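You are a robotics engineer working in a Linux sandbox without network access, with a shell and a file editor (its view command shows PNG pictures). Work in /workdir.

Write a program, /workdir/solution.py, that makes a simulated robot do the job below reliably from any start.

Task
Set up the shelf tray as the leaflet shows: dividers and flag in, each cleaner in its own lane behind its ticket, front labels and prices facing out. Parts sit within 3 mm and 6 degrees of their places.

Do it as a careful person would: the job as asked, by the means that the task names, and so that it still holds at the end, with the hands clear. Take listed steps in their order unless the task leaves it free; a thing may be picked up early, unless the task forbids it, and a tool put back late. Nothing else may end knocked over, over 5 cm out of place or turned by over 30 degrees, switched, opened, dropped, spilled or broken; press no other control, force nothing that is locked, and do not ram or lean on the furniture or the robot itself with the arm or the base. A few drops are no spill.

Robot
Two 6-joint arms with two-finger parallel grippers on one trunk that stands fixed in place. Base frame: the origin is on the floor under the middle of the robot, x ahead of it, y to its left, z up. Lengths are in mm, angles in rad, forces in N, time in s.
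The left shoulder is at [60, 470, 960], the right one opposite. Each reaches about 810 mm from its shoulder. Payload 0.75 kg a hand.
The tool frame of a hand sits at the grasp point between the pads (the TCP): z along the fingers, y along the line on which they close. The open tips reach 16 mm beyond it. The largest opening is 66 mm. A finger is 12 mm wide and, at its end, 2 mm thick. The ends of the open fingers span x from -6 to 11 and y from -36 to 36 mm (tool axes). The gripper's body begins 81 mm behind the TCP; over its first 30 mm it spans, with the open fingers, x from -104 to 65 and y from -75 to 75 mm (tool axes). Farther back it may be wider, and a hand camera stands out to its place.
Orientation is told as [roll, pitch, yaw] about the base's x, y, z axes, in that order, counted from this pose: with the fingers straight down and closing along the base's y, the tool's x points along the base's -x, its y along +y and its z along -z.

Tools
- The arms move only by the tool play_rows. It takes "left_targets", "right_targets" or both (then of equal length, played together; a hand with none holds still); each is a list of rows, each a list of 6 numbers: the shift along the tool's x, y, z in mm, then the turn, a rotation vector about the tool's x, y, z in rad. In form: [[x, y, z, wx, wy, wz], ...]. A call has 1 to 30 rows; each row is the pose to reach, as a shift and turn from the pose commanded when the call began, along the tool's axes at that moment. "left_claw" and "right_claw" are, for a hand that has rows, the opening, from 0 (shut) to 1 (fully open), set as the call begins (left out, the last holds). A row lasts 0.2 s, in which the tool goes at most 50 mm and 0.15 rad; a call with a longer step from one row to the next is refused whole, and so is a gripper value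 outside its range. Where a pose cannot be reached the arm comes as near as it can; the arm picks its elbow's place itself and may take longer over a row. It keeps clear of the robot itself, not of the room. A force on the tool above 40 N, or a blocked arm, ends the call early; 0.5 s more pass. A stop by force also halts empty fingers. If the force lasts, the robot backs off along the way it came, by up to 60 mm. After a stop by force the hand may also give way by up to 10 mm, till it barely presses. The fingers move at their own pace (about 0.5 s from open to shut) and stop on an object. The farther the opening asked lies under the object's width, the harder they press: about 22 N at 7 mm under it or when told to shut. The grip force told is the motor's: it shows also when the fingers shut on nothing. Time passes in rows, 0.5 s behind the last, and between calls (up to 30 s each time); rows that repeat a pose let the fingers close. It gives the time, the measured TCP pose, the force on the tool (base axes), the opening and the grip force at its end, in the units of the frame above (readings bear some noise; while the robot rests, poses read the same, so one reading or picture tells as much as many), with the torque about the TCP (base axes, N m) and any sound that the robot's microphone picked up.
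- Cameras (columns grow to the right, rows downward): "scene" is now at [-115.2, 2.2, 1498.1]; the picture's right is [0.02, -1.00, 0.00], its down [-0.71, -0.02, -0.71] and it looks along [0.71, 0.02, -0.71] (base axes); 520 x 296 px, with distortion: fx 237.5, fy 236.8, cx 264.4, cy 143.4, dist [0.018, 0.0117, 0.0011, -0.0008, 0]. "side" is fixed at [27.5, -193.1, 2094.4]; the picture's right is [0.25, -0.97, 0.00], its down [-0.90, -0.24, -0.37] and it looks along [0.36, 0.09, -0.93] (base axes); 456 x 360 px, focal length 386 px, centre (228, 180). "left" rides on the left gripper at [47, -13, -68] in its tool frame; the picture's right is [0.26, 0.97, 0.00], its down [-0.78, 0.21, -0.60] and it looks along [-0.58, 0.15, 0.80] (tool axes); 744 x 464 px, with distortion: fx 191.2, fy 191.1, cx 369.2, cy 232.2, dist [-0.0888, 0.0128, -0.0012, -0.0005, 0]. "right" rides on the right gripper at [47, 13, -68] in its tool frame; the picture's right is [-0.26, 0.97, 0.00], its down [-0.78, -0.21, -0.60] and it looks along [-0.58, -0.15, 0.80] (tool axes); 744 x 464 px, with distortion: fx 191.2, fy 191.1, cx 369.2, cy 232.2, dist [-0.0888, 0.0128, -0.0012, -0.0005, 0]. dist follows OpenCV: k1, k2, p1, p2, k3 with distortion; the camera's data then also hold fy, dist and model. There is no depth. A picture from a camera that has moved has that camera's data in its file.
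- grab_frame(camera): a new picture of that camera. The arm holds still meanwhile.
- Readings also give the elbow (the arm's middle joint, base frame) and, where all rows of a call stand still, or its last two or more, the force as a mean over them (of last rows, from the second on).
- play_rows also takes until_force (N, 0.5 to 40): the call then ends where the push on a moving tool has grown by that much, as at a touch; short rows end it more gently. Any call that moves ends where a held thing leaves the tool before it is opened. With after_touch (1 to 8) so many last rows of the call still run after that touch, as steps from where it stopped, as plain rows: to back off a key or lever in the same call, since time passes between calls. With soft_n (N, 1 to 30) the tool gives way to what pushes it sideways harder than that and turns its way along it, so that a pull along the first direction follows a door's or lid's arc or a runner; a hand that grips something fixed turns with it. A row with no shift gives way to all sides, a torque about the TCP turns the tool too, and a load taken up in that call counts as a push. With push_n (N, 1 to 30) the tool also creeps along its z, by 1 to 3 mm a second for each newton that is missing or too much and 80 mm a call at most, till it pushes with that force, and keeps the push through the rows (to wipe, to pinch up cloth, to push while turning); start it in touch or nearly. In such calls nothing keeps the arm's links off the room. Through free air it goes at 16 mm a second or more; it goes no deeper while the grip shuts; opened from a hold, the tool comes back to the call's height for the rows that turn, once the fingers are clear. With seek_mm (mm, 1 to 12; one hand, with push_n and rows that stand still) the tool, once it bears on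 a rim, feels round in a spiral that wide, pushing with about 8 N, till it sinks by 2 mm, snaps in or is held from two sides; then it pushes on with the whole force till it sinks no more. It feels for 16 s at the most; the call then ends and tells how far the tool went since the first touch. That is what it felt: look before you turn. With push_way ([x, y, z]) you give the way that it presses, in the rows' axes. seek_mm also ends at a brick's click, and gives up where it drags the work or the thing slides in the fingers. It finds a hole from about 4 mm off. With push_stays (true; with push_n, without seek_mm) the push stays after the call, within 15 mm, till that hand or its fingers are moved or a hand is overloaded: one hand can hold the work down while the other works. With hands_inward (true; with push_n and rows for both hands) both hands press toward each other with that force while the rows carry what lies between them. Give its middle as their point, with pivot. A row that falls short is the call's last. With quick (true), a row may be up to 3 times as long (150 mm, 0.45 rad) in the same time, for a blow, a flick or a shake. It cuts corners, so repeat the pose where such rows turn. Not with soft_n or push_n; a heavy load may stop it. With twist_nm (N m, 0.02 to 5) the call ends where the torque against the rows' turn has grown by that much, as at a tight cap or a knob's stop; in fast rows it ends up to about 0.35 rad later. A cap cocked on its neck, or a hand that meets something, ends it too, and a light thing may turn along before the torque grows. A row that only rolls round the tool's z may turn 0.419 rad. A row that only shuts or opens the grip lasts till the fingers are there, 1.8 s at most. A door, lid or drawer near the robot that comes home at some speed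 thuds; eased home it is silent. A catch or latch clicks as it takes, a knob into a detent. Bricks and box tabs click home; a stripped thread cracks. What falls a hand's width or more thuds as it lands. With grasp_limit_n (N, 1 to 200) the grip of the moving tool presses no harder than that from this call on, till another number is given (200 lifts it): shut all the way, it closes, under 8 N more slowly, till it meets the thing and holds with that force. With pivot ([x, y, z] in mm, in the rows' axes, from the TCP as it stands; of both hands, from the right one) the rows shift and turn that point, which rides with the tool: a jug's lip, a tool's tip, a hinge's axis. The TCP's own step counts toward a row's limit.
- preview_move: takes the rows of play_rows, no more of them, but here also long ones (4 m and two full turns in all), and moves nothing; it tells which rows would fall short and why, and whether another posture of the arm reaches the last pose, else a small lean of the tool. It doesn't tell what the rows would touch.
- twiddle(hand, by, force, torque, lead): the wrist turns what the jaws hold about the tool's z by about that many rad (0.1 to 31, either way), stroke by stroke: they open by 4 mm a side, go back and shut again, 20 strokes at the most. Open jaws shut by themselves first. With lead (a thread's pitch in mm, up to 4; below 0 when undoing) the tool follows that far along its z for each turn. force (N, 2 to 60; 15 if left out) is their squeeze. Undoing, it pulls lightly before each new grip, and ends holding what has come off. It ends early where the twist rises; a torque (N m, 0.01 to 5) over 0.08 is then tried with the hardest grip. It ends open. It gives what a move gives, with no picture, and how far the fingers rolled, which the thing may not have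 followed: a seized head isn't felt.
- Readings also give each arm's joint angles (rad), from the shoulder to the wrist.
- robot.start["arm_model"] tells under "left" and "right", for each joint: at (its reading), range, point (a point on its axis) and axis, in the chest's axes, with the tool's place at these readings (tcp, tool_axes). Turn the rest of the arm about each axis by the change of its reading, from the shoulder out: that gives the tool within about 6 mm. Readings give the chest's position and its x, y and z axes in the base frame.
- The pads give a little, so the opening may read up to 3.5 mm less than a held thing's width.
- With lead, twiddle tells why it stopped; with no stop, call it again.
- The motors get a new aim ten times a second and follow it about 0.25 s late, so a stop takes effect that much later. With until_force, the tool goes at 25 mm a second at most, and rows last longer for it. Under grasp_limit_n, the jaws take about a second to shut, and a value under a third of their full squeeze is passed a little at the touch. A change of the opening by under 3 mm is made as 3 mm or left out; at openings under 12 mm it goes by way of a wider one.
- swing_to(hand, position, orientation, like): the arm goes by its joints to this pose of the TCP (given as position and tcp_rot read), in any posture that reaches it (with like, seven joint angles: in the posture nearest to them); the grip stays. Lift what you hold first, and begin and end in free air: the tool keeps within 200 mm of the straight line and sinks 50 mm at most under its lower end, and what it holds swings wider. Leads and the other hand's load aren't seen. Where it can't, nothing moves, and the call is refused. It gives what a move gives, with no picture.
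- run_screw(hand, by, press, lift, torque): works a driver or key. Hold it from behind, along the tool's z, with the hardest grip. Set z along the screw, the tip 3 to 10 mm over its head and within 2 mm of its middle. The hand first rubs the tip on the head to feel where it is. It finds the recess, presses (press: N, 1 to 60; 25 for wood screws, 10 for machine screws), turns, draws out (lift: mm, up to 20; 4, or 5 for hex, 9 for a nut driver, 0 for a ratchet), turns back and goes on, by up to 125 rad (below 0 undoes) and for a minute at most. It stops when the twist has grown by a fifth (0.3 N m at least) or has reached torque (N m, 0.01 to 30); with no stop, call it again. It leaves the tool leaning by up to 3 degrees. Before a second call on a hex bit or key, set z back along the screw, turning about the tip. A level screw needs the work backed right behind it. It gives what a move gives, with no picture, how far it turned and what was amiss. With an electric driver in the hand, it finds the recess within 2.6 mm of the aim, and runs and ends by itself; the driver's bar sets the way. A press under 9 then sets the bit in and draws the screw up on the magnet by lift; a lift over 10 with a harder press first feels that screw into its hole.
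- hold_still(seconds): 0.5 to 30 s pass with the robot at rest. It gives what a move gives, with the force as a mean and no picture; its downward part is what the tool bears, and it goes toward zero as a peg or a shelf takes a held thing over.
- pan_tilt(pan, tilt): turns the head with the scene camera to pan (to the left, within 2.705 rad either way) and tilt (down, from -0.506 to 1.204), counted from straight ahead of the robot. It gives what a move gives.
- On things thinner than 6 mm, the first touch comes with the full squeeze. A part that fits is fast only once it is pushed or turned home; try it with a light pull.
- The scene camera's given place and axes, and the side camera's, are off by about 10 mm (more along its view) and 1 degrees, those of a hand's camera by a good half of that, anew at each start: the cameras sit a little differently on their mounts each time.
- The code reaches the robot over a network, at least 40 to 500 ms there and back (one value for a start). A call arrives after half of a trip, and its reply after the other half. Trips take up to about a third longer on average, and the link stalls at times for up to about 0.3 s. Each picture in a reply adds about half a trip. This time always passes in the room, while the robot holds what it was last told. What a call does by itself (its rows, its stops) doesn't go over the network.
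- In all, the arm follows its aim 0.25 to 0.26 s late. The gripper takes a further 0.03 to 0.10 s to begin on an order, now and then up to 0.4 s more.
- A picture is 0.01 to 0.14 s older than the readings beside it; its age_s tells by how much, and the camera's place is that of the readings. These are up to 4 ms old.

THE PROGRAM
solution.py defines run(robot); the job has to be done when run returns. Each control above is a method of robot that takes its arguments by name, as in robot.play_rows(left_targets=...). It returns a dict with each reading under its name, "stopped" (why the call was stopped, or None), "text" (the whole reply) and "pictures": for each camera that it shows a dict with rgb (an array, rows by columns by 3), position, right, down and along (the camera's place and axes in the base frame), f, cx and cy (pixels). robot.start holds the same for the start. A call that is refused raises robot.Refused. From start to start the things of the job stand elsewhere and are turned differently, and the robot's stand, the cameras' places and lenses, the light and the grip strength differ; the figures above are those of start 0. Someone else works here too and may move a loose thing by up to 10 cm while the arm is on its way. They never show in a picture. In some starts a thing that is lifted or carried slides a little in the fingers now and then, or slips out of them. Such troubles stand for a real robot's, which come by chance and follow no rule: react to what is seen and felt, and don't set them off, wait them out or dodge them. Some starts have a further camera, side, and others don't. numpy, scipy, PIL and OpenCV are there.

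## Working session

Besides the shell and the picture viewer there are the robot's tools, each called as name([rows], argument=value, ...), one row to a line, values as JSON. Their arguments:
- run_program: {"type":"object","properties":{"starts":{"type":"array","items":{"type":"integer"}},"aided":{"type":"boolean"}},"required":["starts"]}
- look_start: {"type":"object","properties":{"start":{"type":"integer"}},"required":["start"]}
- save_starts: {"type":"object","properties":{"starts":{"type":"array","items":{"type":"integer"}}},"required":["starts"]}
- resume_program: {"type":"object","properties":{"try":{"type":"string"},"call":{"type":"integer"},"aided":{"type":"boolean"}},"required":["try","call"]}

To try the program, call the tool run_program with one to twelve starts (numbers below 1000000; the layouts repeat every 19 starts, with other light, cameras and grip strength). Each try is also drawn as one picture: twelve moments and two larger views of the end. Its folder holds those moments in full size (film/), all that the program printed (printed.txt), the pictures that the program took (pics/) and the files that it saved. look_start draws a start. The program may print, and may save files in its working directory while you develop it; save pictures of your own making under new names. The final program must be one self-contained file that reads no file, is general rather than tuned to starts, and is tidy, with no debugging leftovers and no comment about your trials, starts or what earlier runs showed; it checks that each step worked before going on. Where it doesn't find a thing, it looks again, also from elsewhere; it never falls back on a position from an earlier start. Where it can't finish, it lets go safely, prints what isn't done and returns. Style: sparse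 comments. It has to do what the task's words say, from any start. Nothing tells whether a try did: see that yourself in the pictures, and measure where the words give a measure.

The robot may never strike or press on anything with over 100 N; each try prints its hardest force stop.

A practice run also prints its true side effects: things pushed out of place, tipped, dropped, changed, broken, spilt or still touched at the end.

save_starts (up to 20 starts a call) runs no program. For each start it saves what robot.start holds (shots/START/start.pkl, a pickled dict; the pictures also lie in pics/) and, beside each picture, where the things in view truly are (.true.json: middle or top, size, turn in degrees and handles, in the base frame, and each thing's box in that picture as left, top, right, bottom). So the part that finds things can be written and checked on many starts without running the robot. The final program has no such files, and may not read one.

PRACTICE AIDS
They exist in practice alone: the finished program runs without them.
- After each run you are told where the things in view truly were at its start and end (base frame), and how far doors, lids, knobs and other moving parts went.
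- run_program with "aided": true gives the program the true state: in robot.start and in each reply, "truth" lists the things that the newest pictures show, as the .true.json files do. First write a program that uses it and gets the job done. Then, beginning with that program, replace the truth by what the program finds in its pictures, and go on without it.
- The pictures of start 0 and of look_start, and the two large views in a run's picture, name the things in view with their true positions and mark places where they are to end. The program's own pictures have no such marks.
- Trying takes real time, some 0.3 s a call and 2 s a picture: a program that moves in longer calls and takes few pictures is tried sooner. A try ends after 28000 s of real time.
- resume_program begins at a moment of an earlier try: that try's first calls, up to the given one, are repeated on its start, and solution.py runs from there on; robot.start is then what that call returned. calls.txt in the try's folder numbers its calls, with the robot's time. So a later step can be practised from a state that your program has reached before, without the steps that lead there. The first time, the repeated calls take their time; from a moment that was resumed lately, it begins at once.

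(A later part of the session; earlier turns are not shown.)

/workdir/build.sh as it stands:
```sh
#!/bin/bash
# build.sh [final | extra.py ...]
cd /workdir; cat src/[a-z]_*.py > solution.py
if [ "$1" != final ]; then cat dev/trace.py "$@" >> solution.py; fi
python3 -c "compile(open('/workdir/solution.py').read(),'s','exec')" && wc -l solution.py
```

```bash
cd /workdir; cat > tmp/e020.txt <<'EOF'
425872: 407 86 -99; 420 164 -99 408 93 -99 391 -8 -99; 347 219 -99 334 141 -99 320 56 -99 307 -28 -99; 487 73 -99; 434 125 -99 424 40 -98 416 -47 -99 447 202 -99 392 211 -99 356 -37 -99 381 134 -99
176185: 381 39 -89; 380 118 -89 381 46 -89 383 -56 -89; 299 158 -89 300 80 -89 301 -6 -89 303 -92 -89; 461 40 -89; 401 82 -89 405 -5 -90 413 -89 -90 400 160 -89 345 160 -88 353 -91 -91 345 82 -91
470209: 413 40 -89; 412 119 -89 413 47 -89 415 -54 -89; 330 160 -89 332 82 -89 333 -6 -89 335 -91 -89; 495 41 -90; 434 83 -89 437 -4 -89 445 -88 -89 432 161 -89 376 160 -89 386 -91 -88 378 82 -89
284947: 506 40 -83; 497 119 -83 505 47 -83 518 -54 -83; 412 151 -83 421 73 -83 431 -13 -83 441 -97 -83; 587 49 -84; 521 85 -83 535 0 -82 551 -85 -84 513 164 -83 458 156 -83 491 -91 -82 467 79 -84
262094: 390 103 -89; 389 182 -89 389 110 -89 391 9 -89; 307 223 -89 309 145 -89 310 58 -89 311 -27 -89; 471 104 -89; 409 146 -89 415 60 -88 422 -25 -90 408 223 -89 354 225 -88 362 -26 -87 355 146 -89
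605915: 435 37 -88; 433 116 -88 435 44 -88 438 -58 -88; 350 156 -88 353 77 -88 356 -10 -88 360 -95 -88; 517 40 -88; 454 81 -88 461 -6 -87 471 -91 -89 451 160 -88 396 157 -90 411 -93 -88 398 78 -88
231298: 396 -4 -92; 399 76 -93 397 4 -92 393 -98 -92; 321 120 -92 318 43 -92 314 -44 -92 310 -130 -92; 478 -7 -92; 418 39 -92 418 -48 -92 422 -134 -94 423 117 -92 367 118 -92 361 -131 -92 364 42 -92
946369: 381 39 -89; 379 118 -89 382 46 -89 383 -56 -89; 298 159 -89 300 80 -89 301 -7 -89 303 -91 -89; 462 40 -87; 401 83 -89 405 -5 -90 413 -90 -90 399 162 -88 346 161 -88 354 -90 -88 345 82 -88
965719: 407 86 -99; 420 164 -99 409 92 -99 391 -8 -99; 347 219 -100 334 141 -99 320 56 -99 306 -29 -99; 487 72 -100; 435 124 -99 423 39 -99 415 -47 -99 447 201 -100 393 212 -97 356 -37 -99 379 134 -100
121561: 510 98 -91; 512 177 -91 510 105 -91 508 3 -91; 432 220 -91 430 143 -91 429 55 -91 426 -29 -91; 591 96 -91; 531 139 -92 533 53 -91 538 -32 -91 533 218 -92 478 220 -91 477 -31 -91 476 141 -91
197899: 438 -6 -86; 433 73 -86 438 1 -86 445 -101 -86; 350 109 -86 355 31 -86 361 -56 -86 366 -140 -86; 520 -1 -87; 456 38 -87 465 -49 -86 479 -134 -87 452 117 -86 398 112 -85 418 -137 -86 401 34 -86
531848: 494 -1 -87; 490 78 -87 494 7 -87 499 -95 -87; 407 117 -87 411 38 -87 416 -49 -87 420 -134 -87; 575 2 -87; 512 44 -87 521 -42 -86 531 -129 -88 508 121 -87 454 119 -87 471 -131 -88 457 40 -87
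EOF
python3 dev/sc.py < tmp/e020.txt; python3 dev/score.py 020 | grep start; grep "SLIPPED\|!!" runs/020*/trace.txt | sed 's/runs.020_//; s/.trace.txt//' | cut -c1-110
```

```text
425872 worst 1.2 mm 1.3 deg 
176185 worst 2.2 mm 2.0 deg flag(-2.2,-0.2;-0)
470209 worst 1.5 mm 1.1 deg 
284947 worst 1.1 mm 1.2 deg 
262094 worst 1.9 mm 2.1 deg toilB(-1.0,-1.6;0)
605915 worst 1.4 mm 2.1 deg 
231298 worst 1.3 mm 1.7 deg 
946369 worst 2.0 mm 1.9 deg toilF(1.3,1.4;1)
965719 worst 1.4 mm 2.4 deg 
121561 worst 1.6 mm 0.8 deg 
197899 worst 2.0 mm 1.1 deg bleaB(1.5,-1.3;-1) toilF(1.9,-0.6;1)
531848 worst 1.7 mm 1.0 deg 
d1(0.2,0.0;0.0) d2(0.2,-0.0;0.1) d3(0.0,0.3;0.1) teal(0.1,0.0;0.0) yell(0.1,-0.2;0.1) purp(-0.1,-0.3;0.1) gree(-0.1,0.0;0.1) flag(-0.7,-0.4;-0.1) bathB(0.1,-0.3;-0.1) flooB(-0.2,-0.0;0.4) bleaB(-0.2,-0.3;-0.6) toilB(-0.1,-0.1;0.0) toilF(0.0,0.2;0.4) bleaF(0.1,-0.1;0.3) bathF(-0.1,-0.0;-0.1)
020_start121561 [846 p288 1611s] END cpu 283 {'hops': 25, 'lowerF': 1, 'find': 2, 'fitF': 2, 'jump': 3, 'over': 1}
020_start176185 [863 p293 1885s] END cpu 254 {'hops': 24, 'lowerF': 2, 'find': 1, 'fitF': 5, 'jump': 18, 'over': 1}
020_start197899 [712 p247 1523s] END cpu 211 {'hops': 22, 'pickF': 1, 'find': 3, 'fitF': 1, 'jump': 5, 'over': 1}
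020_start231298 [733 p244 1744s] END cpu 218 {'hops': 21, 'find': 1, 'noview': 1, 'fitF': 6, 'jump': 4, 'over': 1}
020_start262094 [778 p260 1507s] END cpu 233 {'hops': 22, 'lowerF': 1, 'find': 2, 'noview': 1, 'fitF': 3, 'jump': 4, 'over': 1}
020_start284947 [880 p300 1570s] END cpu 218 {'hops': 26, 'pickF': 1, 'lowerF': 1, 'find': 3, 'fitF': 2, 'jump': 11, 'over': 1}
020_start425872 [727 p243 1412s] END cpu 214 {'hops': 21, 'find': 2, 'noview': 1, 'fitF': 2, 'jump': 5, 'over': 1}
020_start470209 [890 p298 1634s] END cpu 282 {'hops': 25, 'lowerF': 2, 'find': 1, 'fitF': 3, 'jump': 5, 'over': 1}
020_start531848 [862 p293 1768s] END cpu 259 {'hops': 25, 'lowerF': 1, 'find': 3, 'fitF': 3, 'jump': 2, 'over': 1}
020_start605915 [872 p300 1632s] END cpu 272 {'hops': 27, 'pickF': 1, 'find': 2, 'fitF': 2, 'jump': 12, 'over': 1}
020_start946369 [766 p257 1603s] END cpu 213 {'hops': 23, 'find': 2, 'fitF': 4, 'jump': 12, 'odd': 1, 'over': 1}
020_start965719 [743 p249 1580s] END cpu 216 {'hops': 21, 'lowerF': 1, 'find': 2, 'noview': 1, 'fitF': 3, 'jump': 7, 'over': 1}
start946369:[529 p181 1058s]    !! {'stopped': 'stopped in row 5 (right hand): the held thing left the tool; t
start946369:[530 p181 1058s]  SLIPPED bleach [ 365.6 -403.8  920. ]
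```

```bash
cd /workdir && for s in 121561 176185 262094 284947 470209 531848 965719; do echo == $s; grep -E "PLAN|lower False" runs/020_start$s/trace.txt | grep -B1 "lower False" | sed -E 's/ +/ /g; s/\[ /[/g; s/\. / /g' | cut -c1-130; done; grep -E "(RELEASED|PLAN| end) flag" runs/020_start176185/trace.txt | sed -E 's/ +/ /g' | cut -c1-150
```

```text
== 121561
[753 p259 1396s] PLAN floor cleaner right [559 -451 1061.] az59 t60u > [471 53 1070.] az44 t60u goal | tray 
[781 p267 1459s] lower False
== 176185
[591 p207 1222s] PLAN bleach right [362 -404 1035.] az108 t20u > [418 -98 1043.] az44 t20u goal | tray 
[622 p215 1294s] lower False
--
[740 p253 1558s] PLAN bathroom cleaner right [401 -238 1051.] az96 t48u > [353 72 1059.] az44 t48u goal | tray 
[765 p261 1623s] lower False
== 262094
[416 p149 730s] PLAN bathroom cleaner left [358 -165 1049.] az-49 t60u > [411 151 1058.] az-58 t60u goal | tray 
[442 p157 788s] lower False
== 284947
[541 p189 921s] PLAN bathroom cleaner left [480 -4 1059.] az-39 t48u > [523 87 1059.] az-39 t48u goal | tray 
[572 p197 976s] lower False
== 470209
[784 p265 1404s] PLAN floor cleaner right [377 -5 1065.] az15 t48T > [375 -6 1065.] az15 t48T goal | tray 
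[809 p273 1452s] lower False
[828 p280 1492s] PLAN bleach right [445 -328 1035.] az-1 t20u > [387 -92 1043.] az45 t20u goal | tray 
[853 p288 1540s] lower False
== 531848
[700 p244 1398s] PLAN bathroom cleaner right [468 -355 1050.] az84 t48u > [455 36 1059.] az48 t48u goal | tray 
[735 p252 1479s] lower False
== 965719
[646 p220 1337s] PLAN floor cleaner right [455 -406 1062.] az39 t60u > [364 51 1070.] az21 t60u goal | tray 
[683 p228 1424s] lower False
[325 p119 676s] PLAN flag left [ 449. 461. 1017.] az-3 t45u > [ 468. 30. 1021.] az-1 t45u goal | tray 
[367 p131 767s] RELEASED flag [ 0.3 0. 0.2 -0. -1.5 0.1] | tray 
[367 p131 767s] PLAN flag left [ 462. 30. 1020.] az-1 t67u > [ 465. 30. 1020.] az-1 t65u goal | tray 
[399 p143 820s] RELEASED flag [ 0.2 0.1 0. 0.3 -1.4 0. ] | tray 
[399 p143 820s] PLAN flag right [ 468. 24. 1020.] az89 t65u > [ 471. 24. 1020.] az89 t65u goal | tray 
[432 p155 878s] RELEASED flag [ 0.1 -0.1 0.2 0.2 -1. 1.1] | tray 
 end flag [ 0.1 -0. 0.3 0.1 -1.1 1.1] 
```

```bash
cd /workdir && ./build.sh final && cp -r src tmp/src_021 && md5sum solution.py && grep -nE "open\(|pickle|truth|import " solution.py; python3 -m pyflakes solution.py 2>&1 | head -5; awk 'length>120' solution.py | wc -l; grep -c "#" solution.py
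```

```text
1949 solution.py
17372022f6ef7d86bb3ab65480e51519  solution.py
6:import collections
7:import contextlib
8:import itertools
10:import cv2
11:import numpy as np
12:from scipy.ndimage import gaussian_filter, gaussian_filter1d, maximum_filter1d, minimum_filter1d
13:from scipy.spatial import ConvexHull
python3.13: No module named pyflakes
0
17
```

run_program(starts=[102754,392438,372823,128396,3632,47105,177514,172033,966349,759134,132022,214981])

```text
start 102754: the program ran to its end; ended at 1586 s after 770 calls; force stops 0; side effects: none; picture: runs/021_start102754/film.png
truly, at the start (base frame, mm): shelf tray middle [450.0, 142.0, 904.0], turned -90.0 degrees; lane divider middle [435.0, 450.0, 916.0], turned -90.0 degrees; lane divider middle [435.0, 410.0, 916.0], turned -90.0 degrees; lane divider middle [435.0, 370.0, 916.0], turned -90.0 degrees; teal price ticket middle [425.0, 507.0, 909.0], turned -90.0 degrees; yellow price ticket middle [380.0, 578.0, 909.0], turned -90.0 degrees; purple price ticket middle [380.0, 507.0, 909.0], turned -90.0 degrees; green price ticket middle [425.0, 578.0, 909.0], turned -90.0 degrees; offer flag middle [485.0, 568.0, 1001.0], turned -90.0 degrees; small bathroom cleaner bottle middle [425.0, -115.0, 969.0], turned -84.0 degrees; small floor cleaner jug middle [425.0, -209.0, 973.0], turned -95.0 degrees; small bleach bottle middle [424.0, -300.0, 956.0], turned -20.0 degrees; small toilet cleaner bottle middle [425.0, -376.0, 959.0], turned -114.0 degrees; small toilet cleaner bottle middle [511.0, -119.0, 959.0], turned 82.0 degrees; small bleach bottle middle [511.0, -204.0, 956.0], turned -130.0 degrees; small bathroom cleaner bottle middle [510.0, -275.0, 969.0], turned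 -10.0 degrees
truly, at the end (base frame, mm): shelf tray middle [450.0, 142.0, 904.0], turned -90.0 degrees; lane divider middle [449.0, 221.0, 921.0], turned -90.0 degrees; lane divider middle [450.0, 149.0, 921.0], turned -90.0 degrees; lane divider middle [450.0, 47.0, 921.0], turned -90.0 degrees; teal price ticket middle [369.0, 263.0, 913.0], turned -90.0 degrees; yellow price ticket middle [369.0, 185.0, 913.0], turned -90.0 degrees; purple price ticket middle [370.0, 98.0, 913.0], turned -90.0 degrees; green price ticket middle [370.0, 12.0, 913.0], turned -90.0 degrees; offer flag middle [531.0, 142.0, 1005.0], turned -90.0 degrees; small bathroom cleaner bottle middle [468.0, 185.0, 978.0], turned -90.0 degrees; small floor cleaner jug middle [474.0, 98.0, 981.0], turned -90.0 degrees; small bleach bottle middle [480.0, 13.0, 964.0], turned -91.0 degrees; small toilet cleaner bottle middle [471.0, 264.0, 967.0], turned -90.0 degrees; small toilet cleaner bottle middle [416.0, 263.0, 967.0], turned -90.0 degrees; small bleach bottle middle [420.0, 12.0, 964.0], turned -89.0 degrees; small bathroom cleaner bottle middle [415.0, 185.0, 978.0], turned -90.0 degrees
The tray is set up.

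start 392438: the program ran to its end; ended at 1717 s after 845 calls; force stops 0; side effects: none; picture: runs/021_start392438/film.png
truly, at the start (base frame, mm): shelf tray middle [428.0, 52.0, 904.0], turned -93.0 degrees; lane divider middle [380.0, 351.0, 916.0], turned -87.0 degrees; lane divider middle [382.0, 311.0, 916.0], turned -87.0 degrees; lane divider middle [384.0, 271.0, 916.0], turned -87.0 degrees; teal price ticket middle [367.0, 408.0, 909.0], turned -87.0 degrees; yellow price ticket middle [319.0, 476.0, 909.0], turned -87.0 degrees; purple price ticket middle [322.0, 405.0, 909.0], turned -87.0 degrees; green price ticket middle [364.0, 479.0, 909.0], turned -87.0 degrees; offer flag middle [424.0, 472.0, 1001.0], turned -87.0 degrees; small bathroom cleaner bottle middle [357.0, -220.0, 969.0], turned -79.0 degrees; small floor cleaner jug middle [365.0, -313.0, 973.0], turned -90.0 degrees; small bleach bottle middle [374.0, -404.0, 956.0], turned -15.0 degrees; small toilet cleaner bottle middle [382.0, -479.0, 959.0], turned -109.0 degrees; small toilet cleaner bottle middle [443.0, -216.0, 959.0], turned 87.0 degrees; small bleach bottle middle [451.0, -300.0, 956.0], turned -125.0 degrees; small bathroom cleaner bottle middle [457.0, -371.0, 969.0], turned -5.0 degrees
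truly, at the end (base frame, mm): shelf tray middle [428.0, 52.0, 904.0], turned -93.0 degrees; lane divider middle [432.0, 131.0, 921.0], turned -93.0 degrees; lane divider middle [428.0, 59.0, 921.0], turned -93.0 degrees; lane divider middle [423.0, -43.0, 921.0], turned -93.0 degrees; teal price ticket middle [354.0, 177.0, 913.0], turned -93.0 degrees; yellow price ticket middle [350.0, 99.0, 913.0], turned -93.0 degrees; purple price ticket middle [346.0, 12.0, 913.0], turned -93.0 degrees; green price ticket middle [341.0, -72.0, 913.0], turned -93.0 degrees; offer flag middle [510.0, 47.0, 1005.0], turned -93.0 degrees; small bathroom cleaner bottle middle [451.0, 94.0, 978.0], turned -93.0 degrees; small floor cleaner jug middle [450.0, 7.0, 981.0], turned -92.0 degrees; small bleach bottle middle [453.0, -79.0, 964.0], turned -93.0 degrees; small toilet cleaner bottle middle [456.0, 171.0, 967.0], turned -93.0 degrees; small toilet cleaner bottle middle [401.0, 176.0, 967.0], turned -93.0 degrees; small bleach bottle middle [392.0, -76.0, 964.0], turned -92.0 degrees; small bathroom cleaner bottle middle [396.0, 97.0, 978.0], turned -92.0 degrees
The tray is set up.

start 372823: the program ran to its end; ended at 1522 s after 787 calls; force stops 0; side effects: none; picture: runs/021_start372823/film.png
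truly, at the start (base frame, mm): shelf tray middle [435.0, 37.0, 904.0], turned -88.0 degrees; lane divider middle [435.0, 362.0, 916.0], turned -92.0 degrees; lane divider middle [433.0, 322.0, 916.0], turned -92.0 degrees; lane divider middle [432.0, 282.0, 916.0], turned -92.0 degrees; teal price ticket middle [427.0, 419.0, 909.0], turned -92.0 degrees; yellow price ticket middle [384.0, 491.0, 909.0], turned -92.0 degrees; purple price ticket middle [382.0, 420.0, 909.0], turned -92.0 degrees; green price ticket middle [429.0, 490.0, 909.0], turned -92.0 degrees; offer flag middle [489.0, 478.0, 1001.0], turned -92.0 degrees; small bathroom cleaner bottle middle [412.0, -214.0, 969.0], turned -85.0 degrees; small floor cleaner jug middle [410.0, -308.0, 973.0], turned -96.0 degrees; small bleach bottle middle [408.0, -399.0, 956.0], turned -21.0 degrees; small toilet cleaner bottle middle [407.0, -475.0, 959.0], turned -115.0 degrees; small toilet cleaner bottle middle [498.0, -220.0, 959.0], turned 81.0 degrees; small bleach bottle middle [496.0, -305.0, 956.0], turned -131.0 degrees; small bathroom cleaner bottle middle [494.0, -376.0, 969.0], turned -11.0 degrees
truly, at the end (base frame, mm): shelf tray middle [435.0, 37.0, 904.0], turned -88.0 degrees; lane divider middle [433.0, 116.0, 921.0], turned -88.0 degrees; lane divider middle [436.0, 45.0, 921.0], turned -88.0 degrees; lane divider middle [439.0, -57.0, 921.0], turned -88.0 degrees; teal price ticket middle [350.0, 156.0, 913.0], turned -88.0 degrees; yellow price ticket middle [353.0, 78.0, 913.0], turned -88.0 degrees; purple price ticket middle [356.0, -9.0, 913.0], turned -88.0 degrees; green price ticket middle [359.0, -95.0, 913.0], turned -88.0 degrees; offer flag middle [517.0, 40.0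, 1005.0], turned -88.0 degrees; small bathroom cleaner bottle middle [455.0, 82.0, 978.0], turned -88.0 degrees; small floor cleaner jug middle [460.0, -5.0, 981.0], turned -88.0 degrees; small bleach bottle middle [470.0, -91.0, 964.0], turned -88.0 degrees; small toilet cleaner bottle middle [451.0, 159.0, 967.0], turned -88.0 degrees; small toilet cleaner bottle middle [395.0, 158.0, 967.0], turned -88.0 degrees; small bleach bottle middle [410.0, -93.0, 964.0], turned -89.0 degrees; small bathroom cleaner bottle middle [399.0, 79.0, 978.0], turned -88.0 degrees
The tray is set up.

start 128396: the program ran to its end; ended at 1664 s after 808 calls; force stops 0; side effects: none; picture: runs/021_start128396/film.png
truly, at the start (base frame, mm): shelf tray middle [453.0, 59.0, 904.0], turned -87.0 degrees; lane divider middle [426.0, 399.0, 916.0], turned -91.0 degrees; lane divider middle [425.0, 359.0, 916.0], turned -91.0 degrees; lane divider middle [425.0, 319.0, 916.0], turned -91.0 degrees; teal price ticket middle [417.0, 456.0, 909.0], turned -91.0 degrees; yellow price ticket middle [374.0, 528.0, 909.0], turned -91.0 degrees; purple price ticket middle [372.0, 457.0, 909.0], turned -91.0 degrees; green price ticket middle [419.0, 527.0, 909.0], turned -91.0 degrees; offer flag middle [479.0, 516.0, 1001.0], turned -91.0 degrees; small bathroom cleaner bottle middle [428.0, -196.0, 969.0], turned -91.0 degrees; small floor cleaner jug middle [416.0, -289.0, 973.0], turned -102.0 degrees; small bleach bottle middle [405.0, -379.0, 956.0], turned -27.0 degrees; small toilet cleaner bottle middle [397.0, -455.0, 959.0], turned -121.0 degrees; small toilet cleaner bottle middle [513.0, -210.0, 959.0], turned 75.0 degrees; small bleach bottle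 middle [502.0, -295.0, 956.0], turned -137.0 degrees; small bathroom cleaner bottle middle [494.0, -365.0, 969.0], turned -17.0 degrees
truly, at the end (base frame, mm): shelf tray middle [453.0, 59.0, 904.0], turned -87.0 degrees; lane divider middle [449.0, 138.0, 921.0], turned -87.0 degrees; lane divider middle [453.0, 67.0, 921.0], turned -87.0 degrees; lane divider middle [457.0, -34.0, 921.0], turned -87.0 degrees; teal price ticket middle [367.0, 176.0, 913.0], turned -87.0 degrees; yellow price ticket middle [371.0, 98.0, 913.0], turned -87.0 degrees; purple price ticket middle [375.0, 11.0, 913.0], turned -87.0 degrees; green price ticket middle [379.0, -74.0, 913.0], turned -87.0 degrees; offer flag middle [534.0, 63.0, 1005.0], turned -88.0 degrees; small bathroom cleaner bottle middle [471.0, 104.0, 978.0], turned -88.0 degrees; small floor cleaner jug middle [479.0, 16.0, 981.0], turned -87.0 degrees; small bleach bottle middle [489.0, -68.0, 964.0], turned -88.0 degrees; small toilet cleaner bottle middle [468.0, 182.0, 967.0], turned -87.0 degrees; small toilet cleaner bottle middle [413.0, 179.0, 967.0], turned -87.0 degrees; small bleach bottle middle [429.0, -71.0, 964.0], turned -87.0 degrees; small bathroom cleaner bottle middle [415.0, 100.0, 978.0], turned -88.0 degrees
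The tray is set up.

start 3632: the program ran to its end; ended at 1655 s after 845 calls; force stops 0; side effects: none; picture: runs/021_start3632/film.png
truly, at the start (base frame, mm): shelf tray middle [471.0, -22.0, 904.0], turned -94.0 degrees; lane divider middle [435.0, 300.0, 916.0], turned -90.0 degrees; lane divider middle [435.0, 260.0, 916.0], turned -90.0 degrees; lane divider middle [435.0, 220.0, 916.0], turned -90.0 degrees; teal price ticket middle [425.0, 357.0, 909.0], turned -90.0 degrees; yellow price ticket middle [380.0, 428.0, 909.0], turned -90.0 degrees; purple price ticket middle [380.0, 357.0, 909.0], turned -90.0 degrees; green price ticket middle [425.0, 428.0, 909.0], turned -90.0 degrees; offer flag middle [485.0, 418.0, 1001.0], turned -90.0 degrees; small bathroom cleaner bottle middle [408.0, -300.0, 969.0], turned -85.0 degrees; small floor cleaner jug middle [406.0, -394.0, 973.0], turned -96.0 degrees; small bleach bottle middle [404.0, -485.0, 956.0], turned -21.0 degrees; small toilet cleaner bottle middle [403.0, -561.0, 959.0], turned -115.0 degrees; small toilet cleaner bottle middle [494.0, -306.0, 959.0], turned 81.0 degrees; small bleach bottle middle [492.0, -391.0, 956.0], turned -131.0 degrees; small bathroom cleaner bottle middle [490.0, -462.0, 969.0], turned -11.0 degrees
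truly, at the end (base frame, mm): shelf tray middle [471.0, -22.0, 904.0], turned -94.0 degrees; lane divider middle [477.0, 57.0, 921.0], turned -94.0 degrees; lane divider middle [472.0, -15.0, 921.0], turned -94.0 degrees; lane divider middle [465.0, -116.0, 921.0], turned -94.0 degrees; teal price ticket middle [399.0, 105.0, 913.0], turned -94.0 degrees; yellow price ticket middle [394.0, 26.0, 913.0], turned -94.0 degrees; purple price ticket middle [388.0, -60.0, 913.0], turned -94.0 degrees; green price ticket middle [383.0, -145.0, 913.0], turned -94.0 degrees; offer flag middle [553.0, -28.0, 1005.0], turned -94.0 degrees; small bathroom cleaner bottle middle [495.0, 19.0, 978.0], turned -94.0 degrees; small floor cleaner jug middle [491.0, -68.0, 981.0], turned -94.0 degrees; small bleach bottle middle [494.0, -153.0, 964.0], turned -98.0 degrees; small toilet cleaner bottle middle [501.0, 97.0, 967.0], turned -93.0 degrees; small toilet cleaner bottle middle [447.0, 101.0, 967.0], turned -94.0 degrees; small bleach bottle middle [434.0, -149.0, 964.0], turned -94.0 degrees; small bathroom cleaner bottle middle [440.0, 24.0, 978.0], turned -96.0 degrees
The tray is set up.

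start 47105: the program ran to its end; ended at 1753 s after 851 calls; force stops 0; side effects: none; picture: runs/021_start47105/film.png
truly, at the start (base frame, mm): shelf tray middle [506.0, 40.0, 904.0], turned -83.0 degrees; lane divider middle [485.0, 353.0, 916.0], turned -94.0 degrees; lane divider middle [482.0, 313.0, 916.0], turned -94.0 degrees; lane divider middle [479.0, 273.0, 916.0], turned -94.0 degrees; teal price ticket middle [479.0, 410.0, 909.0], turned -94.0 degrees; yellow price ticket middle [440.0, 484.0, 909.0], turned -94.0 degrees; purple price ticket middle [434.0, 414.0, 909.0], turned -94.0 degrees; green price ticket middle [485.0, 481.0, 909.0], turned -94.0 degrees; offer flag middle [544.0, 467.0, 1001.0], turned -94.0 degrees; small bathroom cleaner bottle middle [493.0, -208.0, 969.0], turned -91.0 degrees; small floor cleaner jug middle [481.0, -302.0, 973.0], turned -102.0 degrees; small bleach bottle middle [470.0, -392.0, 956.0], turned -27.0 degrees; small toilet cleaner bottle middle [462.0, -467.0, 959.0], turned -121.0 degrees; small toilet cleaner bottle middle [577.0, -223.0, 959.0], turned 75.0 degrees; small bleach bottle middle [567.0, -307.0, 956.0], turned -137.0 degrees; small bathroom cleaner bottle middle [559.0, -377.0, 969.0], turned -17.0 degrees
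truly, at the end (base frame, mm): shelf tray middle [506.0, 40.0, 904.0], turned -83.0 degrees; lane divider middle [497.0, 118.0, 921.0], turned -83.0 degrees; lane divider middle [505.0, 47.0, 921.0], turned -83.0 degrees; lane divider middle [518.0, -54.0, 921.0], turned -83.0 degrees; teal price ticket middle [411.0, 151.0, 913.0], turned -83.0 degrees; yellow price ticket middle [421.0, 73.0, 913.0], turned -83.0 degrees; purple price ticket middle [431.0, -13.0, 913.0], turned -83.0 degrees; green price ticket middle [441.0, -97.0, 913.0], turned -83.0 degrees; offer flag middle [586.0, 50.0, 1005.0], turned -83.0 degrees; small bathroom cleaner bottle middle [520.0, 86.0, 978.0], turned -83.0 degrees; small floor cleaner jug middle [536.0, 0.0, 981.0], turned -82.0 degrees; small bleach bottle middle [552.0, -84.0, 964.0], turned -84.0 degrees; small toilet cleaner bottle middle [513.0, 163.0, 967.0], turned -83.0 degrees; small toilet cleaner bottle middle [458.0, 157.0, 967.0], turned -83.0 degrees; small bleach bottle middle [492.0, -92.0, 964.0], turned -82.0 degrees; small bathroom cleaner bottle middle [467.0, 80.0, 978.0], turned -83.0 degrees
The tray is set up.

start 177514: the program ran to its end; ended at 1701 s after 829 calls; force stops 0; side effects: none; picture: runs/021_start177514/film.png
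truly, at the start (base frame, mm): shelf tray middle [413.0, 40.0, 904.0], turned -89.0 degrees; lane divider middle [388.0, 363.0, 916.0], turned -85.0 degrees; lane divider middle [392.0, 323.0, 916.0], turned -85.0 degrees; lane divider middle [395.0, 283.0, 916.0], turned -85.0 degrees; teal price ticket middle [374.0, 418.0, 909.0], turned -85.0 degrees; yellow price ticket middle [323.0, 485.0, 909.0], turned -85.0 degrees; purple price ticket middle [329.0, 415.0, 909.0], turned -85.0 degrees; green price ticket middle [368.0, 489.0, 909.0], turned -85.0 degrees; offer flag middle [428.0, 484.0, 1001.0], turned -85.0 degrees; small bathroom cleaner bottle middle [368.0, -229.0, 969.0], turned -88.0 degrees; small floor cleaner jug middle [361.0, -323.0, 973.0], turned -99.0 degrees; small bleach bottle middle [355.0, -414.0, 956.0], turned -24.0 degrees; small toilet cleaner bottle middle [350.0, -489.0, 959.0], turned -118.0 degrees; small toilet cleaner bottle middle [454.0, -239.0, 959.0], turned 78.0 degrees; small bleach bottle middle [448.0, -324.0, 956.0], turned -134.0 degrees; small bathroom cleaner bottle middle [443.0, -395.0, 969.0], turned -14.0 degrees
truly, at the end (base frame, mm): shelf tray middle [413.0, 40.0, 904.0], turned -89.0 degrees; lane divider middle [412.0, 119.0, 921.0], turned -89.0 degrees; lane divider middle [414.0, 47.0, 921.0], turned -89.0 degrees; lane divider middle [415.0, -54.0, 921.0], turned -89.0 degrees; teal price ticket middle [331.0, 160.0, 913.0], turned -89.0 degrees; yellow price ticket middle [332.0, 81.0, 913.0], turned -89.0 degrees; purple price ticket middle [333.0, -6.0, 913.0], turned -89.0 degrees; green price ticket middle [335.0, -91.0, 913.0], turned -89.0 degrees; offer flag middle [495.0, 41.0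, 1005.0], turned -89.0 degrees; small bathroom cleaner bottle middle [433.0, 84.0, 978.0], turned -89.0 degrees; small floor cleaner jug middle [438.0, -3.0, 981.0], turned -89.0 degrees; small bleach bottle middle [445.0, -88.0, 964.0], turned -90.0 degrees; small toilet cleaner bottle middle [432.0, 161.0, 967.0], turned -89.0 degrees; small toilet cleaner bottle middle [377.0, 160.0, 967.0], turned -89.0 degrees; small bleach bottle middle [385.0, -91.0, 964.0], turned -88.0 degrees; small bathroom cleaner bottle middle [378.0, 82.0, 978.0], turned -89.0 degrees
The tray is set up.

start 172033: the program ran to its end; ended at 1435 s after 669 calls; force stops 0; side effects: none; picture: runs/021_start172033/film.png
truly, at the start (base frame, mm): shelf tray middle [353.0, -21.0, 904.0], turned -93.0 degrees; lane divider middle [336.0, 308.0, 916.0], turned -83.0 degrees; lane divider middle [342.0, 268.0, 916.0], turned -83.0 degrees; lane divider middle [347.0, 229.0, 916.0], turned -83.0 degrees; teal price ticket middle [319.0, 363.0, 909.0], turned -83.0 degrees; yellow price ticket middle [265.0, 428.0, 909.0], turned -83.0 degrees; purple price ticket middle [274.0, 357.0, 909.0], turned -83.0 degrees; green price ticket middle [310.0, 434.0, 909.0], turned -83.0 degrees; offer flag middle [371.0, 432.0, 1001.0], turned -83.0 degrees; small bathroom cleaner bottle middle [340.0, -263.0, 969.0], turned -93.0 degrees; small floor cleaner jug middle [325.0, -356.0, 973.0], turned -104.0 degrees; small bleach bottle middle [311.0, -446.0, 956.0], turned -29.0 degrees; small toilet cleaner bottle middle [300.0, -521.0, 959.0], turned -123.0 degrees; small toilet cleaner bottle middle [424.0, -280.0, 959.0], turned 73.0 degrees; small bleach bottle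 middle [411.0, -364.0, 956.0], turned -139.0 degrees; small bathroom cleaner bottle middle [400.0, -434.0, 969.0], turned -19.0 degrees
truly, at the end (base frame, mm): shelf tray middle [353.0, -21.0, 904.0], turned -93.0 degrees; lane divider middle [357.0, 58.0, 921.0], turned -93.0 degrees; lane divider middle [354.0, -14.0, 921.0], turned -93.0 degrees; lane divider middle [349.0, -115.0, 921.0], turned -93.0 degrees; teal price ticket middle [279.0, 104.0, 913.0], turned -93.0 degrees; yellow price ticket middle [275.0, 25.0, 913.0], turned -93.0 degrees; purple price ticket middle [271.0, -61.0, 913.0], turned -93.0 degrees; green price ticket middle [267.0, -146.0, 913.0], turned -93.0 degrees; offer flag middle [435.0, -25.0, 1005.0], turned -93.0 degrees; small bathroom cleaner bottle middle [377.0, 22.0, 978.0], turned -93.0 degrees; small floor cleaner jug middle [376.0, -67.0, 981.0], turned -93.0 degrees; small bleach bottle middle [378.0, -151.0, 964.0], turned -93.0 degrees; small toilet cleaner bottle middle [381.0, 99.0, 967.0], turned -92.0 degrees; small toilet cleaner bottle middle [326.0, 101.0, 967.0], turned -93.0 degrees; small bleach bottle middle [317.0, -149.0, 964.0], turned -93.0 degrees; small bathroom cleaner bottle middle [321.0, 24.0, 978.0], turned -93.0 degrees
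The tray is set up.

start 966349: the program ran to its end; ended at 1712 s after 822 calls; force stops 0; side effects: none; picture: runs/021_start966349/film.png
truly, at the start (base frame, mm): shelf tray middle [415.0, 52.0, 904.0], turned -97.0 degrees; lane divider middle [373.0, 405.0, 916.0], turned -89.0 degrees; lane divider middle [373.0, 365.0, 916.0], turned -89.0 degrees; lane divider middle [374.0, 325.0, 916.0], turned -89.0 degrees; teal price ticket middle [362.0, 461.0, 909.0], turned -89.0 degrees; yellow price ticket middle [316.0, 532.0, 909.0], turned -89.0 degrees; purple price ticket middle [317.0, 461.0, 909.0], turned -89.0 degrees; green price ticket middle [361.0, 532.0, 909.0], turned -89.0 degrees; offer flag middle [421.0, 523.0, 1001.0], turned -89.0 degrees; small bathroom cleaner bottle middle [364.0, -206.0, 969.0], turned -89.0 degrees; small floor cleaner jug middle [356.0, -300.0, 973.0], turned -100.0 degrees; small bleach bottle middle [348.0, -390.0, 956.0], turned -25.0 degrees; small toilet cleaner bottle middle [342.0, -466.0, 959.0], turned -119.0 degrees; small toilet cleaner bottle middle [449.0, -217.0, 959.0], turned 77.0 degrees; small bleach bottle middle [442.0, -302.0, 956.0], turned -135.0 degrees; small bathroom cleaner bottle middle [436.0, -373.0, 969.0], turned -15.0 degrees
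truly, at the end (base frame, mm): shelf tray middle [415.0, 52.0, 904.0], turned -97.0 degrees; lane divider middle [425.0, 130.0, 921.0], turned -97.0 degrees; lane divider middle [416.0, 59.0, 921.0], turned -97.0 degrees; lane divider middle [404.0, -42.0, 921.0], turned -97.0 degrees; teal price ticket middle [350.0, 181.0, 913.0], turned -97.0 degrees; yellow price ticket middle [340.0, 104.0, 913.0], turned -97.0 degrees; purple price ticket middle [330.0, 17.0, 913.0], turned -97.0 degrees; green price ticket middle [320.0, -67.0, 913.0], turned -97.0 degrees; offer flag middle [499.0, 42.0, 1006.0], turned -97.0 degrees; small bathroom cleaner bottle middle [441.0, 93.0, 978.0], turned -97.0 degrees; small floor cleaner jug middle [435.0, 5.0, 981.0], turned -96.0 degrees; small bleach bottle middle [431.0, -80.0, 964.0], turned -97.0 degrees; small toilet cleaner bottle middle [451.0, 169.0, 967.0], turned -97.0 degrees; small toilet cleaner bottle middle [397.0, 176.0, 967.0], turned -97.0 degrees; small bleach bottle middle [371.0, -72.0, 964.0], turned -97.0 degrees; small bathroom cleaner bottle middle [388.0, 100.0, 978.0], turned -93.0 degrees
The tray is set up.

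start 759134: the program ran to its end; ended at 1902 s after 792 calls; force stops 0; side effects: none; picture: runs/021_start759134/film.png
truly, at the start (base frame, mm): shelf tray middle [390.0, 103.0, 904.0], turned -89.0 degrees; lane divider middle [373.0, 411.0, 916.0], turned -92.0 degrees; lane divider middle [371.0, 371.0, 916.0], turned -92.0 degrees; lane divider middle [370.0, 331.0, 916.0], turned -92.0 degrees; teal price ticket middle [364.0, 469.0, 909.0], turned -92.0 degrees; yellow price ticket middle [322.0, 541.0, 909.0], turned -92.0 degrees; purple price ticket middle [319.0, 470.0, 909.0], turned -92.0 degrees; green price ticket middle [367.0, 540.0, 909.0], turned -92.0 degrees; offer flag middle [427.0, 528.0, 1001.0], turned -92.0 degrees; small bathroom cleaner bottle middle [356.0, -169.0, 969.0], turned -79.0 degrees; small floor cleaner jug middle [363.0, -263.0, 973.0], turned -90.0 degrees; small bleach bottle middle [371.0, -353.0, 956.0], turned -15.0 degrees; small toilet cleaner bottle middle [378.0, -429.0, 959.0], turned -109.0 degrees; small toilet cleaner bottle middle [442.0, -166.0, 959.0], turned 87.0 degrees; small bleach bottle middle [449.0, -251.0, 956.0], turned -125.0 degrees; small bathroom cleaner bottle middle [455.0, -321.0, 969.0], turned -5.0 degrees
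truly, at the end (base frame, mm): shelf tray middle [390.0, 103.0, 904.0], turned -89.0 degrees; lane divider middle [388.0, 182.0, 921.0], turned -89.0 degrees; lane divider middle [390.0, 110.0, 921.0], turned -89.0 degrees; lane divider middle [391.0, 9.0, 921.0], turned -89.0 degrees; teal price ticket middle [307.0, 224.0, 913.0], turned -89.0 degrees; yellow price ticket middle [309.0, 146.0, 913.0], turned -89.0 degrees; purple price ticket middle [310.0, 58.0, 913.0], turned -89.0 degrees; green price ticket middle [311.0, -26.0, 913.0], turned -89.0 degrees; offer flag middle [471.0, 105.0, 1005.0], turned -89.0 degrees; small bathroom cleaner bottle middle [409.0, 146.0, 978.0], turned -90.0 degrees; small floor cleaner jug middle [415.0, 61.0, 981.0], turned -88.0 degrees; small bleach bottle middle [422.0, -26.0, 964.0], turned -90.0 degrees; small toilet cleaner bottle middle [408.0, 223.0, 967.0], turned -91.0 degrees; small toilet cleaner bottle middle [354.0, 225.0, 967.0], turned -89.0 degrees; small bleach bottle middle [362.0, -26.0, 964.0], turned -88.0 degrees; small bathroom cleaner bottle middle [355.0, 146.0, 978.0], turned -89.0 degrees
The tray is set up.

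start 132022: the program ran to its end; ended at 1477 s after 750 calls; force stops 0; side effects: none; picture: runs/021_start132022/film.png
truly, at the start (base frame, mm): shelf tray middle [361.0, 21.0, 904.0], turned -98.0 degrees; lane divider middle [339.0, 350.0, 916.0], turned -88.0 degrees; lane divider middle [341.0, 310.0, 916.0], turned -88.0 degrees; lane divider middle [342.0, 270.0, 916.0], turned -88.0 degrees; teal price ticket middle [327.0, 406.0, 909.0], turned -88.0 degrees; yellow price ticket middle [279.0, 476.0, 909.0], turned -88.0 degrees; purple price ticket middle [282.0, 405.0, 909.0], turned -88.0 degrees; green price ticket middle [324.0, 477.0, 909.0], turned -88.0 degrees; offer flag middle [384.0, 470.0, 1001.0], turned -88.0 degrees; small bathroom cleaner bottle middle [347.0, -219.0, 969.0], turned -86.0 degrees; small floor cleaner jug middle [343.0, -313.0, 973.0], turned -97.0 degrees; small bleach bottle middle [340.0, -404.0, 956.0], turned -22.0 degrees; small toilet cleaner bottle middle [338.0, -480.0, 959.0], turned -116.0 degrees; small toilet cleaner bottle middle [433.0, -227.0, 959.0], turned 80.0 degrees; small bleach bottle middle [429.0, -311.0, 956.0], turned -132.0 degrees; small bathroom cleaner bottle middle [427.0, -382.0, 969.0], turned -12.0 degrees
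truly, at the end (base frame, mm): shelf tray middle [361.0, 21.0, 904.0], turned -98.0 degrees; lane divider middle [372.0, 100.0, 921.0], turned -98.0 degrees; lane divider middle [362.0, 28.0, 921.0], turned -98.0 degrees; lane divider middle [348.0, -73.0, 921.0], turned -98.0 degrees; teal price ticket middle [298.0, 152.0, 913.0], turned -98.0 degrees; yellow price ticket middle [287.0, 75.0, 913.0], turned -98.0 degrees; purple price ticket middle [275.0, -11.0, 913.0], turned -98.0 degrees; green price ticket middle [264.0, -95.0, 913.0], turned -98.0 degrees; offer flag middle [442.0, 10.0, 1005.0], turned -98.0 degrees; small bathroom cleaner bottle middle [387.0, 61.0, 978.0], turned -98.0 degrees; small floor cleaner jug middle [379.0, -24.0, 981.0], turned -97.0 degrees; small bleach bottle middle [374.0, -111.0, 964.0], turned -98.0 degrees; small toilet cleaner bottle middle [400.0, 139.0, 967.0], turned -98.0 degrees; small toilet cleaner bottle middle [344.0, 146.0, 967.0], turned -98.0 degrees; small bleach bottle middle [314.0, -102.0, 964.0], turned -98.0 degrees; small bathroom cleaner bottle middle [333.0, 68.0, 978.0], turned -98.0 degrees
The tray is set up.

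start 214981: the program ran to its end; ended at 1787 s after 906 calls; force stops 0; side effects: none; picture: runs/021_start214981/film.png
truly, at the start (base frame, mm): shelf tray middle [472.0, 49.0, 904.0], turned -92.0 degrees; lane divider middle [442.0, 360.0, 916.0], turned -91.0 degrees; lane divider middle [441.0, 320.0, 916.0], turned -91.0 degrees; lane divider middle [440.0, 280.0, 916.0], turned -91.0 degrees; teal price ticket middle [433.0, 418.0, 909.0], turned -91.0 degrees; yellow price ticket middle [390.0, 490.0, 909.0], turned -91.0 degrees; purple price ticket middle [388.0, 419.0, 909.0], turned -91.0 degrees; green price ticket middle [435.0, 489.0, 909.0], turned -91.0 degrees; offer flag middle [495.0, 477.0, 1001.0], turned -91.0 degrees; small bathroom cleaner bottle middle [417.0, -196.0, 969.0], turned -84.0 degrees; small floor cleaner jug middle [417.0, -290.0, 973.0], turned -95.0 degrees; small bleach bottle middle [417.0, -381.0, 956.0], turned -20.0 degrees; small toilet cleaner bottle middle [418.0, -457.0, 959.0], turned -114.0 degrees; small toilet cleaner bottle middle [503.0, -199.0, 959.0], turned 82.0 degrees; small bleach bottle middle [503.0, -284.0, 956.0], turned -130.0 degrees; small bathroom cleaner bottle middle [503.0, -355.0, 969.0], turned -10.0 degrees
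truly, at the end (base frame, mm): shelf tray middle [472.0, 49.0, 904.0], turned -92.0 degrees; lane divider middle [475.0, 128.0, 921.0], turned -92.0 degrees; lane divider middle [473.0, 57.0, 921.0], turned -92.0 degrees; lane divider middle [468.0, -46.0, 921.0], turned -92.0 degrees; teal price ticket middle [397.0, 174.0, 913.0], turned -92.0 degrees; yellow price ticket middle [394.0, 95.0, 913.0], turned -92.0 degrees; purple price ticket middle [390.0, 9.0, 913.0], turned -92.0 degrees; green price ticket middle [387.0, -76.0, 913.0], turned -92.0 degrees; offer flag middle [554.0, 45.0, 1005.0], turned -92.0 degrees; small bathroom cleaner bottle middle [494.0, 92.0, 978.0], turned -93.0 degrees; small floor cleaner jug middle [494.0, 4.0, 981.0], turned -92.0 degrees; small bleach bottle middle [499.0, -81.0, 964.0], turned -92.0 degrees; small toilet cleaner bottle middle [497.0, 169.0, 967.0], turned -92.0 degrees; small toilet cleaner bottle middle [442.0, 172.0, 967.0], turned -92.0 degrees; small bleach bottle middle [437.0, -78.0, 964.0], turned -93.0 degrees; small bathroom cleaner bottle middle [439.0, 94.0, 978.0], turned -92.0 degrees
The tray is set up.
```

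```bash
cd /workdir; md5sum solution.py; cat > tmp/e021.txt <<'EOF'
102754: 450 142 -90; 449 221 -90 450 149 -90 450 47 -90; 369 263 -90 369 185 -90 370 98 -90 370 12 -90; 531 142 -90; 468 185 -90 474 98 -90 480 13 -91 471 264 -90 416 263 -90 420 12 -89 415 185 -90
392438: 428 52 -93; 432 131 -93 428 59 -93 423 -43 -93; 354 177 -93 350 99 -93 346 12 -93 341 -72 -93; 510 47 -93; 451 94 -93 450 7 -92 453 -79 -93 456 171 -93 401 176 -93 392 -76 -92 396 97 -92
372823: 435 37 -88; 433 116 -88 436 45 -88 439 -57 -88; 350 156 -88 353 78 -88 356 -9 -88 359 -95 -88; 517 40 -88; 455 82 -88 460 -5 -88 470 -91 -88 451 159 -88 395 158 -88 410 -93 -89 399 79 -88
128396: 453 59 -87; 449 138 -87 453 67 -87 457 -34 -87; 367 176 -87 371 98 -87 375 11 -87 379 -74 -87; 534 63 -88; 471 104 -88 479 16 -87 489 -68 -88 468 182 -87 413 179 -87 429 -71 -87 415 100 -88
3632: 471 -22 -94; 477 57 -94 472 -15 -94 465 -116 -94; 399 105 -94 394 26 -94 388 -60 -94 383 -145 -94; 553 -28 -94; 495 19 -94 491 -68 -94 494 -153 -98 501 97 -93 447 101 -94 434 -149 -94 440 24 -96
47105: 506 40 -83; 497 118 -83 505 47 -83 518 -54 -83; 411 151 -83 421 73 -83 431 -13 -83 441 -97 -83; 586 50 -83; 520 86 -83 536 0 -82 552 -84 -84 513 163 -83 458 157 -83 492 -92 -82 467 80 -83
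177514: 413 40 -89; 412 119 -89 414 47 -89 415 -54 -89; 331 160 -89 332 81 -89 333 -6 -89 335 -91 -89; 495 41 -89; 433 84 -89 438 -3 -89 445 -88 -90 432 161 -89 377 160 -89 385 -91 -88 378 82 -89
172033: 353 -21 -93; 357 58 -93 354 -14 -93 349 -115 -93; 279 104 -93 275 25 -93 271 -61 -93 267 -146 -93; 435 -25 -93; 377 22 -93 376 -67 -93 378 -151 -93 381 99 -92 326 101 -93 317 -149 -93 321 24 -93
966349: 415 52 -97; 425 130 -97 416 59 -97 404 -42 -97; 350 181 -97 340 104 -97 330 17 -97 320 -67 -97; 499 42 -97; 441 93 -97 435 5 -96 431 -80 -97 451 169 -97 397 176 -97 371 -72 -97 388 100 -93
759134: 390 103 -89; 388 182 -89 390 110 -89 391 9 -89; 307 224 -89 309 146 -89 310 58 -89 311 -26 -89; 471 105 -89; 409 146 -90 415 61 -88 422 -26 -90 408 223 -91 354 225 -89 362 -26 -88 355 146 -89
132022: 361 21 -98; 372 100 -98 362 28 -98 348 -73 -98; 298 152 -98 287 75 -98 275 -11 -98 264 -95 -98; 442 10 -98; 387 61 -98 379 -24 -97 374 -111 -98 400 139 -98 344 146 -98 314 -102 -98 333 68 -98
214981: 472 49 -92; 475 128 -92 473 57 -92 468 -46 -92; 397 174 -92 394 95 -92 390 9 -92 387 -76 -92; 554 45 -92; 494 92 -93 494 4 -92 499 -81 -92 497 169 -92 442 172 -92 437 -78 -93 439 94 -92
EOF
python3 dev/sc.py < tmp/e021.txt; for d in runs/021_*; do echo $d swing=$(grep -c swing_to $d/calls.txt); done; head -12 runs/021_start966349/calls.txt | cut -c1-120
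```

```text
17372022f6ef7d86bb3ab65480e51519  solution.py
102754 worst 2.3 mm 1.3 deg bathB(-2.2,-0.2;-0)
392438 worst 1.3 mm 1.0 deg 
372823 worst 2.1 mm 1.0 deg toilF(-2.0,0.8;0)
128396 worst 1.9 mm 0.9 deg d3(-0.8,1.8;0)
3632 worst 1.6 mm 4.2 deg bleaB(0.9,-0.3;-4)
47105 worst 1.4 mm 1.1 deg 
177514 worst 1.5 mm 1.0 deg 
172033 worst 1.4 mm 0.7 deg 
966349 worst 2.4 mm 3.8 deg flag(2.4,0.2;-0) bathF(1.8,1.5;4)
759134 worst 2.2 mm 1.8 deg toilB(-1.2,-1.8;-2)
132022 worst 1.6 mm 0.9 deg 
214981 worst 1.5 mm 0.7 deg 
d1(-0.0,-0.2;-0.0) d2(0.2,0.0;-0.0) d3(-0.1,0.5;-0.0) teal(0.1,0.1;-0.0) yell(0.1,-0.2;-0.0) purp(0.1,-0.2;-0.0) gree(0.1,0.2;-0.0) flag(-0.2,-0.2;-0.1) bathB(-0.2,0.3;-0.3) flooB(0.1,-0.0;0.4) bleaB(0.2,-0.0;-0.8) toilB(0.2,-0.3;-0.0) toilF(0.1,0.2;-0.0) bleaF(0.1,-0.2;0.2) bathF(0.1,0.2;0.1)
runs/021_start102754 swing=2
runs/021_start128396 swing=2
runs/021_start132022 swing=2
runs/021_start172033 swing=2
runs/021_start177514 swing=2
runs/021_start214981 swing=2
runs/021_start3632 swing=2
runs/021_start372823 swing=2
runs/021_start392438 swing=3
runs/021_start47105 swing=2
runs/021_start759134 swing=3
runs/021_start966349 swing=2
1 2.1 s swing_to
2 8.5 s play_rows
3 9.4 s swing_to
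4 13.4 s play_rows
5 14.7 s pan_tilt
6 14.9 s grab_frame
7 19.5 s play_rows
8 19.7 s grab_frame
9 24.5 s play_rows
10 24.7 s grab_frame
11 30.3 s play_rows
12 30.5 s grab_frame
```

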